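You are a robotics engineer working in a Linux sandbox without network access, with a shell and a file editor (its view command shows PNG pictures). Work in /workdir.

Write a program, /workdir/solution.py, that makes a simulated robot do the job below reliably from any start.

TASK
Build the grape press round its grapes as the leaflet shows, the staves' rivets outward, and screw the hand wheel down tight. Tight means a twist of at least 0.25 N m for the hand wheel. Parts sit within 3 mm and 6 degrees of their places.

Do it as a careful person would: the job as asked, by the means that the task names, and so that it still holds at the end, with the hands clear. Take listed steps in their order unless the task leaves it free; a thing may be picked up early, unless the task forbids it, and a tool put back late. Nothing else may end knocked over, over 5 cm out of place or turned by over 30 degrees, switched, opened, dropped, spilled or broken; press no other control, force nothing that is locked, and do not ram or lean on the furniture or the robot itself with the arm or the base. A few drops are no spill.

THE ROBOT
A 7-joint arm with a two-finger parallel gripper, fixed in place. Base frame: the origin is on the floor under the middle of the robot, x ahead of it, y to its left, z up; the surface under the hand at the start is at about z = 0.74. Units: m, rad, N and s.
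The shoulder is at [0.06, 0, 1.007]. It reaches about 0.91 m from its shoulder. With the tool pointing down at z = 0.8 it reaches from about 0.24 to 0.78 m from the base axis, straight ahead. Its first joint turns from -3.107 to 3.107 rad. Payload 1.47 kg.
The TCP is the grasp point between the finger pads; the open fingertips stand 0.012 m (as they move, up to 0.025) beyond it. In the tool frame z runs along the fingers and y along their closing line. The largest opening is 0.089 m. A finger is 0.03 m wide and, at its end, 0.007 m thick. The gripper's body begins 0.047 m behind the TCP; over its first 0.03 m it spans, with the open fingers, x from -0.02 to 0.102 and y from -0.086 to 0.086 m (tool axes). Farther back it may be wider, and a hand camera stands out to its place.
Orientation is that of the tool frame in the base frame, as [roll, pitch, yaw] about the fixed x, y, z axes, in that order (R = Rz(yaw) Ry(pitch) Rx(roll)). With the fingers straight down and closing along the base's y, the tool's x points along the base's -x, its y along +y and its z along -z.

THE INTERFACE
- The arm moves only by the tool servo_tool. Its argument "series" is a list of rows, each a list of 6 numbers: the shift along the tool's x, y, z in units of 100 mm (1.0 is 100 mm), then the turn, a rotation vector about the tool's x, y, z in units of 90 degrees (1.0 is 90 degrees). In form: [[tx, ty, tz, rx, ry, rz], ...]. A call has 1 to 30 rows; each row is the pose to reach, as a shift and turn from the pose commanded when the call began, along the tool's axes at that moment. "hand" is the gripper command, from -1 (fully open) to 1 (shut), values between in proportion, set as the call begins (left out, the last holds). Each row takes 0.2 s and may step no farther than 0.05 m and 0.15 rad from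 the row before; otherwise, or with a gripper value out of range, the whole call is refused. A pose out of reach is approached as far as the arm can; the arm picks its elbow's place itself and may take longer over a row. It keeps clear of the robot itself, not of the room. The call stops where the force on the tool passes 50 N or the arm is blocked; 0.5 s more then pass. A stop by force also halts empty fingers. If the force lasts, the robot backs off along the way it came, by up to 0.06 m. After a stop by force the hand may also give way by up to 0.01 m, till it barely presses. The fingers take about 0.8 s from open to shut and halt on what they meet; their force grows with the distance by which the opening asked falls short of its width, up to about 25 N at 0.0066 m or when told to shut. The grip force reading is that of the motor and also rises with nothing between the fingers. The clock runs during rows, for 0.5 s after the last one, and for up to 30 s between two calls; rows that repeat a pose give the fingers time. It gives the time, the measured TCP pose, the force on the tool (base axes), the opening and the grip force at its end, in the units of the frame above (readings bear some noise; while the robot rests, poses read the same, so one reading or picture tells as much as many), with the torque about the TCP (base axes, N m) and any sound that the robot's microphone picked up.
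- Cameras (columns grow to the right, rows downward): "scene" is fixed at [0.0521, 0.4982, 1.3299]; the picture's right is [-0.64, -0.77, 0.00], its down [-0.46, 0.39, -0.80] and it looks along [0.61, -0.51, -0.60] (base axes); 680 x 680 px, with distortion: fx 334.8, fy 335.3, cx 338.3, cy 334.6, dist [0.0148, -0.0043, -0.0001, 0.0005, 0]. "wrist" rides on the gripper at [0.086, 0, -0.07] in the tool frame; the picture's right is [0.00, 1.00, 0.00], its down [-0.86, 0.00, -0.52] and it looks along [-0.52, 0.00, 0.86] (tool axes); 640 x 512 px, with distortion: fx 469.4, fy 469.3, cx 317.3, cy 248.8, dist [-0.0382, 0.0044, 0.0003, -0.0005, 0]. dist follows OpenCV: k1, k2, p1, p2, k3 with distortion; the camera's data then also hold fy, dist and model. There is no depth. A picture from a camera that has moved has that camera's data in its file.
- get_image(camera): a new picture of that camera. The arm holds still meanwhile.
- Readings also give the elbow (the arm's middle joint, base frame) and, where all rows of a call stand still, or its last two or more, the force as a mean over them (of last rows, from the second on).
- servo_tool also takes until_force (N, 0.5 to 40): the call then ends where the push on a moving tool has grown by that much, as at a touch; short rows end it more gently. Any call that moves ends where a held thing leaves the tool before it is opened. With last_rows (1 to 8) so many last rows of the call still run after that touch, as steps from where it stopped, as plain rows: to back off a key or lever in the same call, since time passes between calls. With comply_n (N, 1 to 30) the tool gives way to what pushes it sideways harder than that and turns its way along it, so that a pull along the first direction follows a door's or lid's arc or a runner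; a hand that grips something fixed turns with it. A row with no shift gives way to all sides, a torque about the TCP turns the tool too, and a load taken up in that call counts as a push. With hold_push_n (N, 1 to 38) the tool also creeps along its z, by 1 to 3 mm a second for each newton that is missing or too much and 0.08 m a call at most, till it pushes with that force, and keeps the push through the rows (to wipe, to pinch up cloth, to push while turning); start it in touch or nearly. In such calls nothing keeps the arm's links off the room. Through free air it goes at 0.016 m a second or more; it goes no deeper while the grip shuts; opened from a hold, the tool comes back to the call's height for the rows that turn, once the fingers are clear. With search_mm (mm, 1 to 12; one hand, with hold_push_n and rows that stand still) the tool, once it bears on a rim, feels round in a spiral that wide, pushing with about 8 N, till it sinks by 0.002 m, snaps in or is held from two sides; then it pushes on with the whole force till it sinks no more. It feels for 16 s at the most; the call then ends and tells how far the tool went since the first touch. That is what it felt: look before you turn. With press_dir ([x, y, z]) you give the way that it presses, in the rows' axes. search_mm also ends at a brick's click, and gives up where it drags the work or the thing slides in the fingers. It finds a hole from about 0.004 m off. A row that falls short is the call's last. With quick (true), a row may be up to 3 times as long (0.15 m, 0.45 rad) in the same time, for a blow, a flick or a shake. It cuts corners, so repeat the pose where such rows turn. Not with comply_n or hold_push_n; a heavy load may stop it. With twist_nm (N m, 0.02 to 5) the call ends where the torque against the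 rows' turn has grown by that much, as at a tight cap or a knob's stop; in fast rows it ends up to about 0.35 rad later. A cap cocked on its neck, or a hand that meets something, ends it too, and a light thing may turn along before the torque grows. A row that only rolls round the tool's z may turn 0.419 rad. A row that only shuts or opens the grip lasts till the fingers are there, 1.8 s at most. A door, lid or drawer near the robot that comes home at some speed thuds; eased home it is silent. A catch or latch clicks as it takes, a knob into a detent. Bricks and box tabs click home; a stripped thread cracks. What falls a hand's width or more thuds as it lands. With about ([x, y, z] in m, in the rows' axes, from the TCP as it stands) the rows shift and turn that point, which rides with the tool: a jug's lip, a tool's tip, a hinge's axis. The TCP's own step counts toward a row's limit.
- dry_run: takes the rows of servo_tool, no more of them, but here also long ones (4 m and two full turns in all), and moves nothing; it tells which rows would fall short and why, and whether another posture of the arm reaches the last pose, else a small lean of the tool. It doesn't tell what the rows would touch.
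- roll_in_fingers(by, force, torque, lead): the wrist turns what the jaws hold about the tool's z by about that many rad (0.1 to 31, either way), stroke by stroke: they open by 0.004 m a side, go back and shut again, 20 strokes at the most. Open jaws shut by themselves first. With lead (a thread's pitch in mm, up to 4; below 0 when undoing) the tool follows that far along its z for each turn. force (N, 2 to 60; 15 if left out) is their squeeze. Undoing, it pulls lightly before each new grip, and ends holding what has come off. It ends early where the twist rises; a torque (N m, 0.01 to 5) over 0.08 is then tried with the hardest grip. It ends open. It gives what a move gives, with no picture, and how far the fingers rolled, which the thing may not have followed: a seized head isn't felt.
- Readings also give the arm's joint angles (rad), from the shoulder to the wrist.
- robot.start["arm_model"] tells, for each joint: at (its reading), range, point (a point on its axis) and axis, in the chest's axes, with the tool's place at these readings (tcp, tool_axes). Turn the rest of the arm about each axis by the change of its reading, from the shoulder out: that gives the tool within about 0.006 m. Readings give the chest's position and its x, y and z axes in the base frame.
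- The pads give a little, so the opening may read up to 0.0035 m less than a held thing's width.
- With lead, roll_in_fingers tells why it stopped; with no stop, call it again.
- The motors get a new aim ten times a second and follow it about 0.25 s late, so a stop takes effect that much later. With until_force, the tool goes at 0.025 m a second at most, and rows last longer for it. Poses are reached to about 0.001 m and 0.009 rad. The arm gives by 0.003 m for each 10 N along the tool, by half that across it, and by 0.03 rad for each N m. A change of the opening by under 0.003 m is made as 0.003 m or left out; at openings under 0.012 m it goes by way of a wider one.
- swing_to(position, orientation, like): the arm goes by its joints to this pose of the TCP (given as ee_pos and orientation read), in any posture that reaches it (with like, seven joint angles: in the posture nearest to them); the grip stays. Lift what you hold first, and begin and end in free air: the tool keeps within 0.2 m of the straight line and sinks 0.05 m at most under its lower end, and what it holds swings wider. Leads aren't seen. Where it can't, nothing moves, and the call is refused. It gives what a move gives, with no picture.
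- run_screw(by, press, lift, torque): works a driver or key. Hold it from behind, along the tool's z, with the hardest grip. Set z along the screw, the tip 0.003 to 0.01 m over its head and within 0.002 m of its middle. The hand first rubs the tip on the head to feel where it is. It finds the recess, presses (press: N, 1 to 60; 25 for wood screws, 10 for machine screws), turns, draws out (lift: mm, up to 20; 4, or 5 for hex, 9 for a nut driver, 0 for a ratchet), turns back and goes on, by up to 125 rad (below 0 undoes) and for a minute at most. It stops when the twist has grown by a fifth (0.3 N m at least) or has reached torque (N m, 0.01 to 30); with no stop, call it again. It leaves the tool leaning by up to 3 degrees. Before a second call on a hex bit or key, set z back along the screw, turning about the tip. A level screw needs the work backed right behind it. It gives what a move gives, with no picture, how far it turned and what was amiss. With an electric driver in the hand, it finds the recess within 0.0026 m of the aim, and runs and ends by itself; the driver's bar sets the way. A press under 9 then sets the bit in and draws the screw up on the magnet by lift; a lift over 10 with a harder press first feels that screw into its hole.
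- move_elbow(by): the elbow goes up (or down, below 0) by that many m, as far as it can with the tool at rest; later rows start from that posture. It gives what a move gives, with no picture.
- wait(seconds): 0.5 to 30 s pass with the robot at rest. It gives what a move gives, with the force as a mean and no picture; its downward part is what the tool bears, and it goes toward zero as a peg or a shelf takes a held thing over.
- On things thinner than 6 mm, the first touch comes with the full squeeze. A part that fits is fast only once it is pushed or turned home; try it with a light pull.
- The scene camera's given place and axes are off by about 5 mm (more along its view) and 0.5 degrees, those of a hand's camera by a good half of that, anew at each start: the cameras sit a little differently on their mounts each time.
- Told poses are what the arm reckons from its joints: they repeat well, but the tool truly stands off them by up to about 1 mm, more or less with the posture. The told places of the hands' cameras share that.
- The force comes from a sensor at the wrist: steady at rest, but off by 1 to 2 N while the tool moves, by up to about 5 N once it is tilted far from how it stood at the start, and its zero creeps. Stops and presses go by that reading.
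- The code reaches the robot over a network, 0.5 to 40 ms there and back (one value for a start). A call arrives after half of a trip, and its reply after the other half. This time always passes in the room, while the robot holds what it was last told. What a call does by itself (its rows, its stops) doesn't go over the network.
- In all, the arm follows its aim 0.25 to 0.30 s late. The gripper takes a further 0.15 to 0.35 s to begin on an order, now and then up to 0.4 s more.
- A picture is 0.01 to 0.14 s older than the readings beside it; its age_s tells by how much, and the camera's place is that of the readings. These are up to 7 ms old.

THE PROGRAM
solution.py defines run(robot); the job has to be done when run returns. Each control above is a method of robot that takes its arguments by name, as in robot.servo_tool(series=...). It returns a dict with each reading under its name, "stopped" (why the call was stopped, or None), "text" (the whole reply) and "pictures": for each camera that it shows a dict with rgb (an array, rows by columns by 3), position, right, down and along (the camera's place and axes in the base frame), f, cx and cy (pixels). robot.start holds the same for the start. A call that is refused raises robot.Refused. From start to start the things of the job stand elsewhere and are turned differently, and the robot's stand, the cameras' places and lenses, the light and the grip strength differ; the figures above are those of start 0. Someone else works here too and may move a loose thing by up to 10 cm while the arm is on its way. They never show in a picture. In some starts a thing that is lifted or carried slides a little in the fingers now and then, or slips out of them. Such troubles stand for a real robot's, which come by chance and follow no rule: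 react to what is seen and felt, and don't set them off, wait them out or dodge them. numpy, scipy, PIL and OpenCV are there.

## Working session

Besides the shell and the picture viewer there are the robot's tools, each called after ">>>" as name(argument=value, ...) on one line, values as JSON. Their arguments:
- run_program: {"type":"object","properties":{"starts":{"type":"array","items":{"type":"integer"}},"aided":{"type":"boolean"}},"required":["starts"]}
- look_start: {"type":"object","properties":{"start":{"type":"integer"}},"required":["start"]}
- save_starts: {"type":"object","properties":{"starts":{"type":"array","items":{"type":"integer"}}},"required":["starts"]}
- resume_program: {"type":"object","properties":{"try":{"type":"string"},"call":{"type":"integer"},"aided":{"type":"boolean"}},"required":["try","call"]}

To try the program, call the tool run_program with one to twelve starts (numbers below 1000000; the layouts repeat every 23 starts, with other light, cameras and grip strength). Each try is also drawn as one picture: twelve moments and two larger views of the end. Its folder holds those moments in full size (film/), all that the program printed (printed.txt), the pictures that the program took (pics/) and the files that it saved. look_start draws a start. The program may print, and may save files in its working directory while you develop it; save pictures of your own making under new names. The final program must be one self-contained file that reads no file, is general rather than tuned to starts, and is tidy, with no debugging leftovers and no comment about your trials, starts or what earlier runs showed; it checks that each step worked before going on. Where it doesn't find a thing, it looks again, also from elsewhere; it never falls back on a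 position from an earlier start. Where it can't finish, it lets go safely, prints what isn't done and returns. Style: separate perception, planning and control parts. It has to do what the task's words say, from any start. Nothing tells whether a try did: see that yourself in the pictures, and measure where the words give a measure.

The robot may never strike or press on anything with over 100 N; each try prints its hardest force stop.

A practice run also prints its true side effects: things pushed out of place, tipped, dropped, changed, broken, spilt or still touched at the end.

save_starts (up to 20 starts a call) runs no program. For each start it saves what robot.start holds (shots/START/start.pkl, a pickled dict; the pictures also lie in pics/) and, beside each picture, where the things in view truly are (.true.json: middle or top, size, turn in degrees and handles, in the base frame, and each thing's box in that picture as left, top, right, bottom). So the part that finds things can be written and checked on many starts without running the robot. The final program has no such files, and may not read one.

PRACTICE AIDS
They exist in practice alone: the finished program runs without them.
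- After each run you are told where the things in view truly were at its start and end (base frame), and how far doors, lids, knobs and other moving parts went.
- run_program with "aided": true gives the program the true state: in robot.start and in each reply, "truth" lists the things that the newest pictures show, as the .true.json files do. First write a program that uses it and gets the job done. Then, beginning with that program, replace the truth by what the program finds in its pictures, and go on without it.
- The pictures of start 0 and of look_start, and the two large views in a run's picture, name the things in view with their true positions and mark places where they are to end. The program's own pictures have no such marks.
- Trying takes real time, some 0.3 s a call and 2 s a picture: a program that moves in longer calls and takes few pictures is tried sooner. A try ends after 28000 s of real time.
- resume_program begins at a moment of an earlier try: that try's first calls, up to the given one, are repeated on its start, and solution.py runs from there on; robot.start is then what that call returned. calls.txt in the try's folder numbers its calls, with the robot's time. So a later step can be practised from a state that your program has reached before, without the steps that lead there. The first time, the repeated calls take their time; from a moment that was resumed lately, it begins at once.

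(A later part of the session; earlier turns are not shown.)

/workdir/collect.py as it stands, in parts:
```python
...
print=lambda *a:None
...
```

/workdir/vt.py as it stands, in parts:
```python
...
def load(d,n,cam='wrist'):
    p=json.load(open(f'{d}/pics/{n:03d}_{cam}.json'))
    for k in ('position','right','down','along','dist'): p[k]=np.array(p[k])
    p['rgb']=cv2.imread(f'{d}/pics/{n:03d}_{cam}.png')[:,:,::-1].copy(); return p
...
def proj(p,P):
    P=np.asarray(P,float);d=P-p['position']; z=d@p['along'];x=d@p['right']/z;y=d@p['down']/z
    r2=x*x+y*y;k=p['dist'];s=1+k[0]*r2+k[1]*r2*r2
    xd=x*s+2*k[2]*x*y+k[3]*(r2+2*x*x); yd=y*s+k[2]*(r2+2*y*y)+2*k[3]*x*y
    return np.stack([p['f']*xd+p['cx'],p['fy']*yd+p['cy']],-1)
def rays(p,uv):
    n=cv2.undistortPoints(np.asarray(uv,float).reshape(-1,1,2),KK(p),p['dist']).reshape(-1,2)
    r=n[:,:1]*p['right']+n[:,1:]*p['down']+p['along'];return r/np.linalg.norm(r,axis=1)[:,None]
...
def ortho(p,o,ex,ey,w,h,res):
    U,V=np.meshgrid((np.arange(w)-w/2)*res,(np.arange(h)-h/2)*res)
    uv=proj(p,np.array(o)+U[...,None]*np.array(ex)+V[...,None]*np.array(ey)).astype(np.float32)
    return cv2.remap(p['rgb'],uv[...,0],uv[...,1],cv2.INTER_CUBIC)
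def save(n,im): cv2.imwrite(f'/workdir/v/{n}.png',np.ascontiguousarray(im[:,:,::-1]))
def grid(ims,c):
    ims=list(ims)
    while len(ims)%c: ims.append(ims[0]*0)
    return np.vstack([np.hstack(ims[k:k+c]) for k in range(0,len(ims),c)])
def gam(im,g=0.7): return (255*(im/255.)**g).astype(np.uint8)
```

View /workdir/v/a.png

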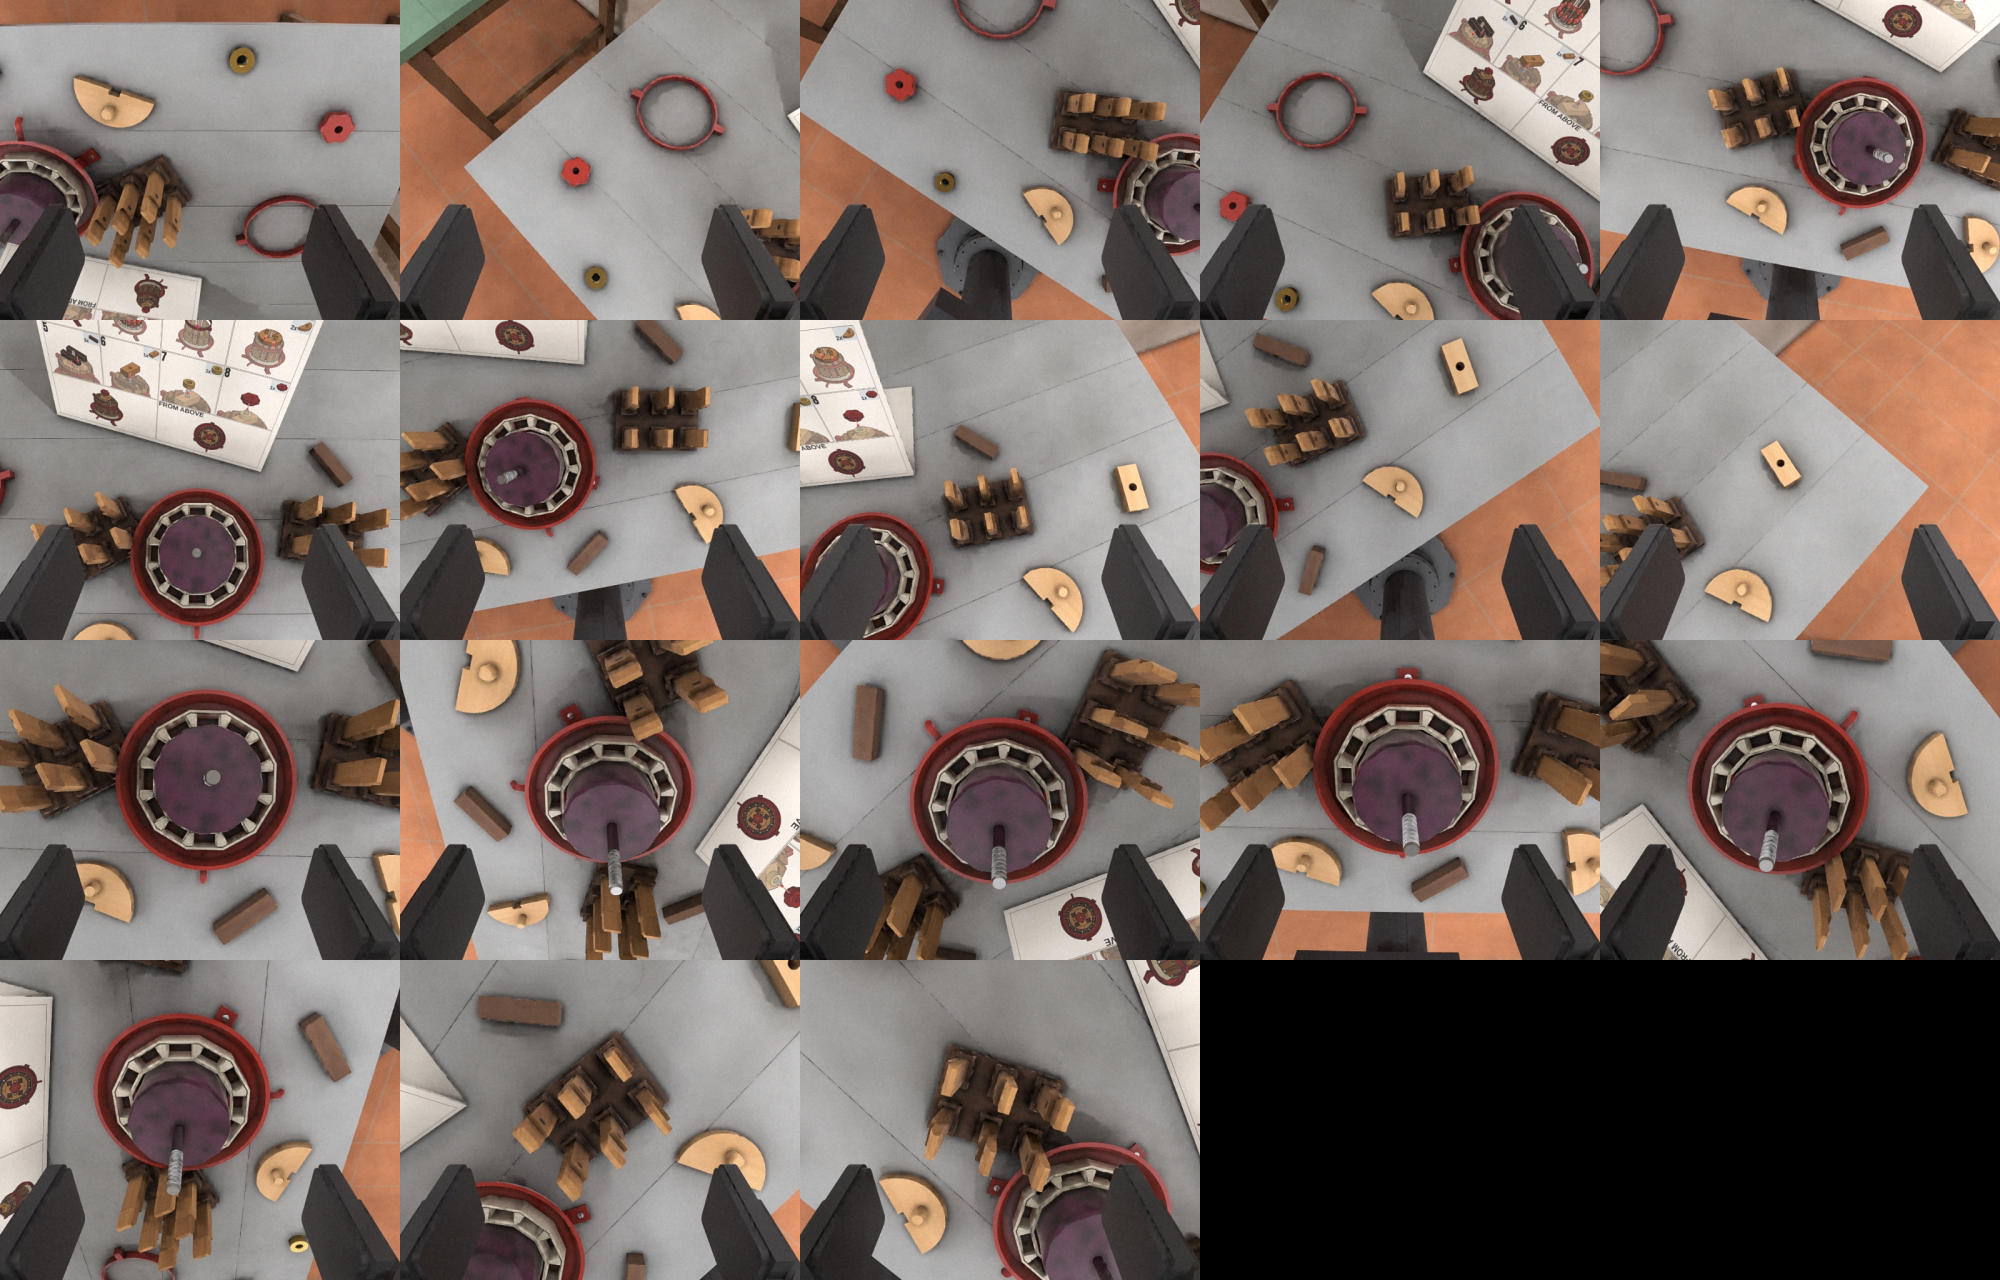

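```bash
cd /workdir; cat > data.py <<'E'
from vt import *
import glob,os
def rundir(s): return glob.glob(f'/workdir/runs/01[56]_start{s}')[0]
def wrist(d): return [load(d,int(os.path.basename(f)[:3])) for f in sorted(glob.glob(d+'/pics/*wrist.png'))]
def truth(s): return json.load(open(rundir(s)+'/log.json'))[0]['truth']
STARTS=range(25,48)
E
python3 - <<'E'
from data import *
for s in STARTS:
    P=wrist(rundir(s));out=[]
    for p in P[1:]:
        r=rays(p,np.mgrid[20:620:8,20:300:8].reshape(2,-1).T);X=p['position']+r*((0.74-p['position'][2])/r[:,2])[:,None]
        c=cv2.blur(p['rgb'].astype(np.float32),(5,5))[20:300:8,20:620:8].transpose(1,0,2).reshape(-1,3)
        k=(X[:,0]>0.36)&(X[:,0]<0.8)&(abs(X[:,1])<0.55)&(np.ptp(np.log(c+5),axis=1)<0.25)
        out.append(np.median(c[k],0))
    out=np.array(out)
    g=P[5]['rgb'].astype(np.float32);n=np.median(np.abs(g-cv2.blur(g,(3,3))),axis=(0,1))
    print(s,np.median(out,0).round(),'G per pic',out[:,1].round().astype(int),'cast sd',np.log(out[:,[0,2]]/out[:,1:2]).std(0).round(3),'noise',n.round(1))
E
```

```text
25 [133. 130. 128.] G per pic [132 118 130 126 124 141 137 149 177 120 113 126  99 131 131 153 116] cast sd [0.009 0.006] noise [1.2 1.2 1.2]
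26 [93. 95. 94.] G per pic [121 111 108 108  97  95  89 103  98  86  82  77  84  90  94 104  85] cast sd [0.006 0.005] noise [0.6 0.6 0.6]
27 [140. 139. 142.] G per pic [133 143 139 139 159 166 181 165 154 126 126 143 122 129 130 138 126] cast sd [0.009 0.007] noise [0.8 0.8 0.8]
28 [106. 105. 106.] G per pic [113 105 105  92 105 108 122 125 139  93 100  98  87 106 103 124 106] cast sd [0.008 0.005] noise [0.6 0.6 0.6]
29 [110. 105.  98.] G per pic [134 126 128 132 147 111 101 111  97  93  93  89  91 102 105 131 105] cast sd [0.01  0.009] noise [0.6 0.6 0.6]
30 [145. 143. 148.] G per pic [162 161 153 139 146 138 128 144 146 130 143 140 132 123 134 160 149] cast sd [0.006 0.002] noise [0.6 0.6 0.6]
31 [141. 136. 127.] G per pic [175 166 165 143 152 124 136 141 136 120 125 133 104 134 141 157 117] cast sd [0.007 0.008] noise [0.8 0.8 0.7]
32 [91. 91. 88.] G per pic [108 108 103  86  76  82  93  91  92  88  83  92  72 103  98  86  84] cast sd [0.006 0.005] noise [1. 1. 1.]
33 [103. 102. 111.] G per pic [111 106 107 102 102 117 135 126 138  93  89  98  80  95  91 107 102] cast sd [0.011 0.005] noise [0.6 0.6 0.6]
34 [135. 134. 132.] G per pic [174 162 157 143 128 132 128 125 141 118 125 134 114 142 146 154 130] cast sd [0.009 0.005] noise [0.7 0.7 0.7]
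35 [88. 85. 79.] G per pic [110  93 101  98  85  79  81  85  81  77  86  84  82  94  89 105  80] cast sd [0.005 0.003] noise [1.2 1.2 1.2]
36 [141. 139. 136.] G per pic [146 144 137 139 140 145 162 168 149 114 123 128 125 137 134 146 132] cast sd [0.008 0.005] noise [0.6 0.6 0.6]
37 [90. 92. 91.] G per pic [127 116 110 109  94  92  97  87  80  85  89  87  81  88  92 108  98] cast sd [0.005 0.005] noise [0.7 0.7 0.7]
38 [148. 153. 159.] G per pic [151 155 153 161 140 175 177 173 189 151 149 134 151 142 158 169 153] cast sd [0.007 0.003] noise [1.7 1.6 1.7]
39 [116. 117. 113.] G per pic [114 134 108 117 104 116 135 126 131 113 122 117  92 112 121 125 110] cast sd [0.007 0.005] noise [0.6 0.6 0.6]
40 [143. 139. 136.] G per pic [152 138 126 143 136 139 159 144 162 126 139 131 123 132 137 147 142] cast sd [0.005 0.005] noise [1.6 1.6 1.6]
41 [119. 117. 111.] G per pic [136 141 139 123 112 109 117 108 119 116 110 118 103 105 118 128 114] cast sd [0.006 0.004] noise [0.9 0.9 0.9]
42 [133. 132. 135.] G per pic [132 132 122 122 124 132 151 148 160 115 139 120 105 132 132 151 127] cast sd [0.007 0.005] noise [0.8 0.8 0.8]
43 [123. 121. 125.] G per pic [113 122 126 115 111 141 148 150 156  99 116 121  96 132 125 121 119] cast sd [0.011 0.009] noise [1.7 1.7 1.7]
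44 [115. 115. 117.] G per pic [128 128 122 117 106 112 110 116 118 100 113 105  94 115 106 116 120] cast sd [0.006 0.006] noise [0.8 0.8 0.8]
45 [129. 130. 129.] G per pic [130 127 137 117 133 131 159 140 139 109 121 134  94 127 123 145 120] cast sd [0.009 0.004] noise [1.1 1.1 1.1]
46 [139. 143. 138.] G per pic [168 161 171 162 164 146 133 132 140 135 121 122 129 143 146 169 143] cast sd [0.006 0.006] noise [1.1 1.1 1.1]
47 [111. 109. 108.] G per pic [126 122 123 110 104 103 106 103 111  91 109 101  91 113 110 121 101] cast sd [0.007 0.005] noise [1.3 1.3 1.3]
```

```bash
cd /workdir; python3 - <<'E'
from data import *
from scipy.spatial.transform import Rotation as R
C={}
def samp(P,X,W,name):
    for p in P:
        uv=proj(p,X);ok=(uv>5).all(1)&(uv[:,0]<634)&(uv[:,1]<305)&((X-p['position'])@p['along']>0)
        if ok.sum()==0: continue
        im=cv2.GaussianBlur(p['rgb'].astype(np.float32),(0,0),0.8);u=uv[ok].round().astype(int);c=im[u[:,1],u[:,0]]/W
        l=np.log(c+0.03);C.setdefault(name,[]).append(np.c_[l[:,0]-l[:,1],l[:,2]-l[:,1],l[:,1]])
for s in STARTS:
    P=wrist(rundir(s))[1:];g=[]
    for p in P[:9]:
        c=cv2.blur(p['rgb'].astype(np.float32),(5,5))[20:300:8,20:620:8].reshape(-1,3);g.append(c[np.ptp(np.log(c+5),axis=1)<0.25])
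    W=np.median(np.vstack(g),0)
    for t in truth(s):
        c=np.array(t['centre']);Q=R.from_euler('z',t['yaw'],degrees=True).as_matrix()
        if t['name']=='dark block': samp(P,c+np.array([[x,0,0.012] for x in np.linspace(-.03,.03,7)])@Q.T,W,'dark');samp(P,c+np.array([[x,0,0.0] for x in np.linspace(-.03,.03,7)])@Q.T,W,'dark in')
        if t['name']=='half plate': samp(P,c+np.array([[0,y,0.] for y in (-.03,-.02,.02,.03)])@Q.T,W,'plate')
        if t['name']=='oak stave': samp(P,c+np.array([[-.002,0,z] for z in (0,.02,.035)])@Q.T,W,'stave')
    st=np.array([t['centre'] for t in truth(s) if 'stave' in t['name']])
    for k in (st[:6],st[6:]):
        m=k.mean(0);m[2]=.752;d=(k[0]-k[1]);samp(P,m+np.outer([-.5,.5],d),W,'rack')
    if s==46:
        for name,X in dict(purple=[[.55+x,.049+y,.845] for x in (-.03,0.03) for y in (-.03,.03)],red=[[.55+.1055*np.cos(a),.049+.1055*np.sin(a),.79] for a in np.arange(0,6,.3)],ivory=[[.55+.07*np.cos(a),.049+.07*np.sin(a),.798] for a in np.arange(12)*np.pi/6+np.pi/12],floor=[[.2,y,0] for y in (-.6,-.5,.5,.6)]).items(): samp(P,np.array(X),W,name)
for k,v in C.items():
    v=np.vstack(v);print(k,len(v));print(np.percentile(v,[10,25,50,75,90],axis=0).T.round(2))
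E
python3 - <<'E'
import sys;sys.path.insert(0,'/workdir')
from data import *
ims=[]
for s in (26,32,35,38):
    P=wrist(rundir(s))[1:];g=[]
    for p in P[:9]:
        c=cv2.blur(p['rgb'].astype(np.float32),(5,5))[20:300:8,20:620:8].reshape(-1,3);g.append(c[np.ptp(np.log(c+5),axis=1)<0.25])
    W=np.median(np.vstack(g),0)
    for i in (1,4,7):
        ims.append(np.clip(P[i]['rgb']/W*140,0,255).astype(np.uint8))
save('a',grid(ims,3))
E
```

```text
stave 4689
[[ 0.28  0.3   0.32  0.33  0.35]
 [-0.42 -0.4  -0.38 -0.34 -0.3 ]
 [-0.85 -0.62 -0.38 -0.18 -0.04]]
plate 365
[[ 0.2   0.21  0.21  0.22  0.23]
 [-0.31 -0.3  -0.29 -0.28 -0.26]
 [ 0.13  0.19  0.24  0.29  0.34]]
dark 533
[[ 0.24  0.25  0.26  0.26  0.27]
 [-0.19 -0.18 -0.17 -0.16 -0.15]
 [-0.63 -0.55 -0.45 -0.38 -0.31]]
dark in 559
[[ 0.24  0.25  0.26  0.27  0.28]
 [-0.2  -0.19 -0.17 -0.16 -0.15]
 [-0.67 -0.57 -0.46 -0.39 -0.31]]
rack 642
[[ 0.24  0.26  0.28  0.31  0.33]
 [-0.38 -0.31 -0.19 -0.16 -0.14]
 [-1.33 -1.22 -1.1  -0.94 -0.28]]
purple 19
[[ 0.18  0.22  0.29  0.33  0.35]
 [ 0.09  0.13  0.17  0.19  0.2 ]
 [-0.93 -0.85 -0.78 -0.73 -0.63]]
red 114
[[ 0.33  0.52  0.69  0.85  0.93]
 [-0.13 -0.09 -0.05 -0.02 -0.  ]
 [-1.   -0.9  -0.74 -0.6  -0.44]]
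ivory 73
[[ 0.04  0.04  0.04  0.05  0.12]
 [-0.1  -0.09 -0.08 -0.07  0.02]
 [-0.41  0.08  0.16  0.22  0.27]]
floor 22
[[-0.01 -0.01 -0.    0.05  0.22]
 [-0.26 -0.03  0.01  0.01  0.01]
 [-0.66 -0.19  0.02  0.18  0.24]]
```

View /workdir/v/a.png

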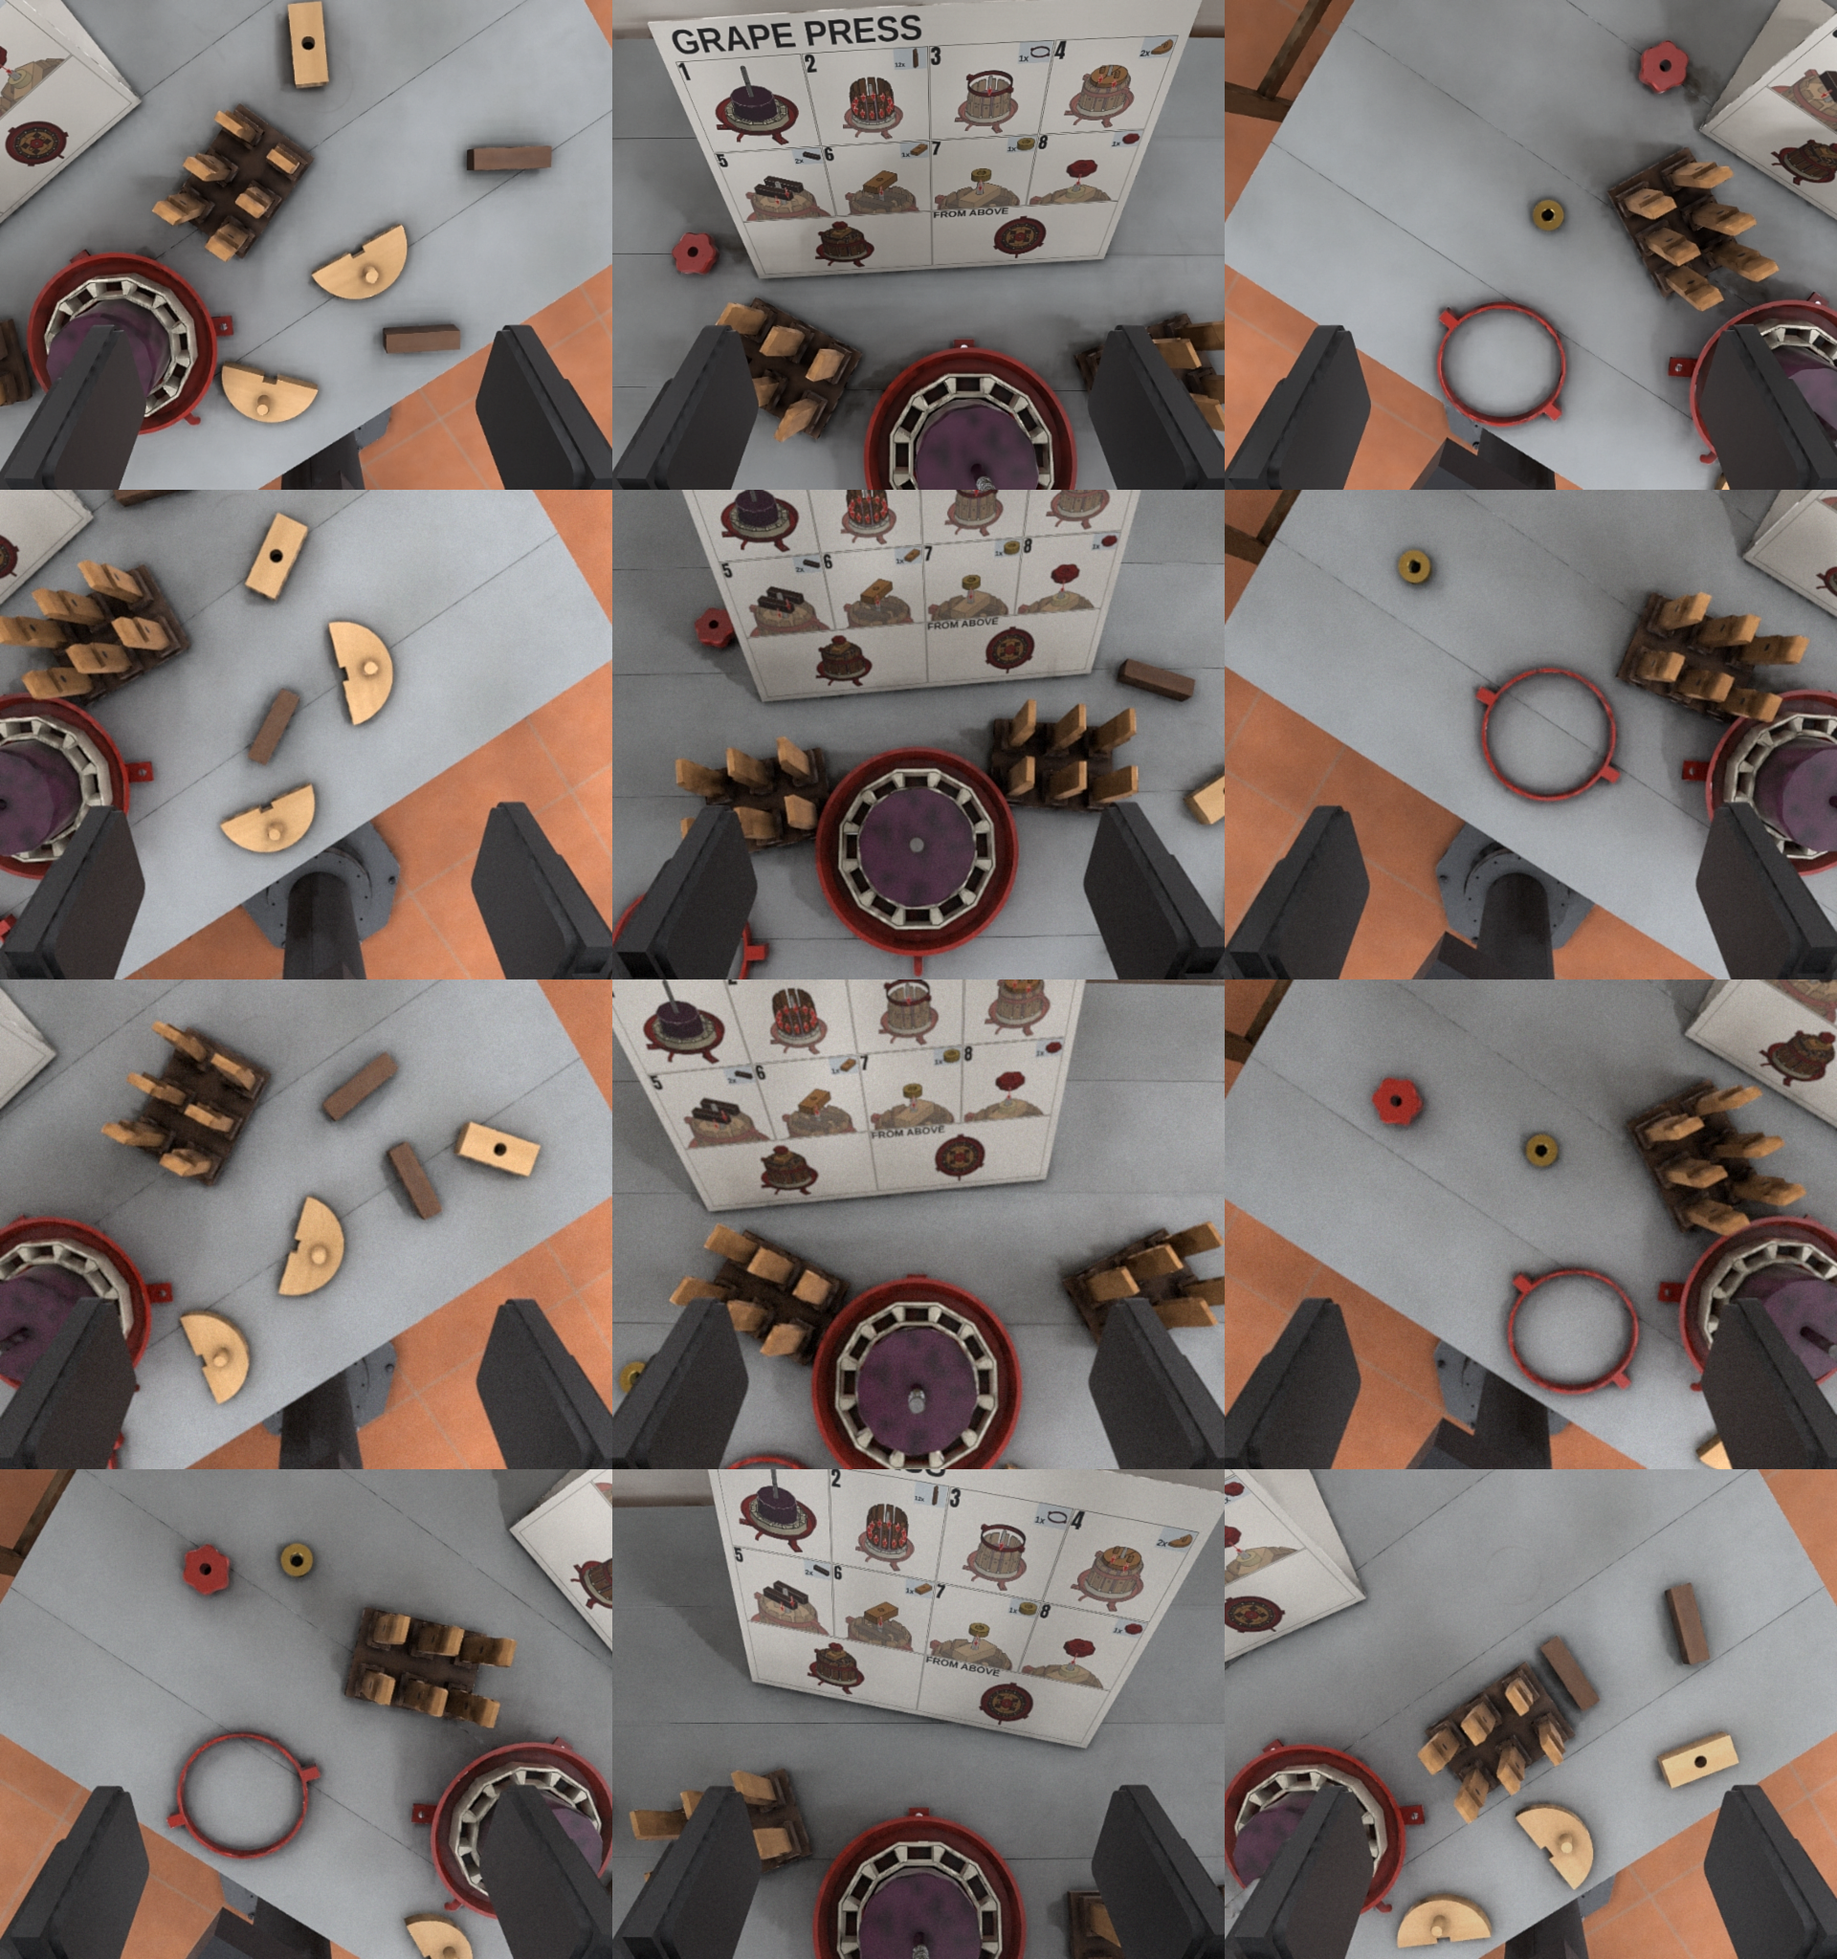

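```bash
cd /workdir; python3 - <<'E'
from data import *
from meas import cam
m=np.load('m0.npy')
a=np.array([0.7066,0.2755,0.74]);b=np.array([0.7968,-0.1337,0.74]);ex=(b-a)/np.linalg.norm(b-a);back=np.array([-ex[1],ex[0],0]);up=back*0.5+np.array([0,0,.866])
P=wrist(rundir(46));o=(a+b)/2+up*0.15
ims=[gam(ortho(P[i],o,ex,-up,500,360,0.001)) for i in (5,0)]
for im in ims:
    for x in range(50,500,50): cv2.line(im,(x,0),(x,6),(0,255,0));cv2.line(im,(x,354),(x,360),(0,255,0))
    for y in range(30,360,50): cv2.line(im,(0,y),(6,y),(0,255,0))
ims+=[gam(ortho(P[i],(a+b)/2+back*0.1,ex,-back,500,360,0.0015)) for i in (3,7)]
save('a',grid(ims,2))
E
```

```text
(no output)
```

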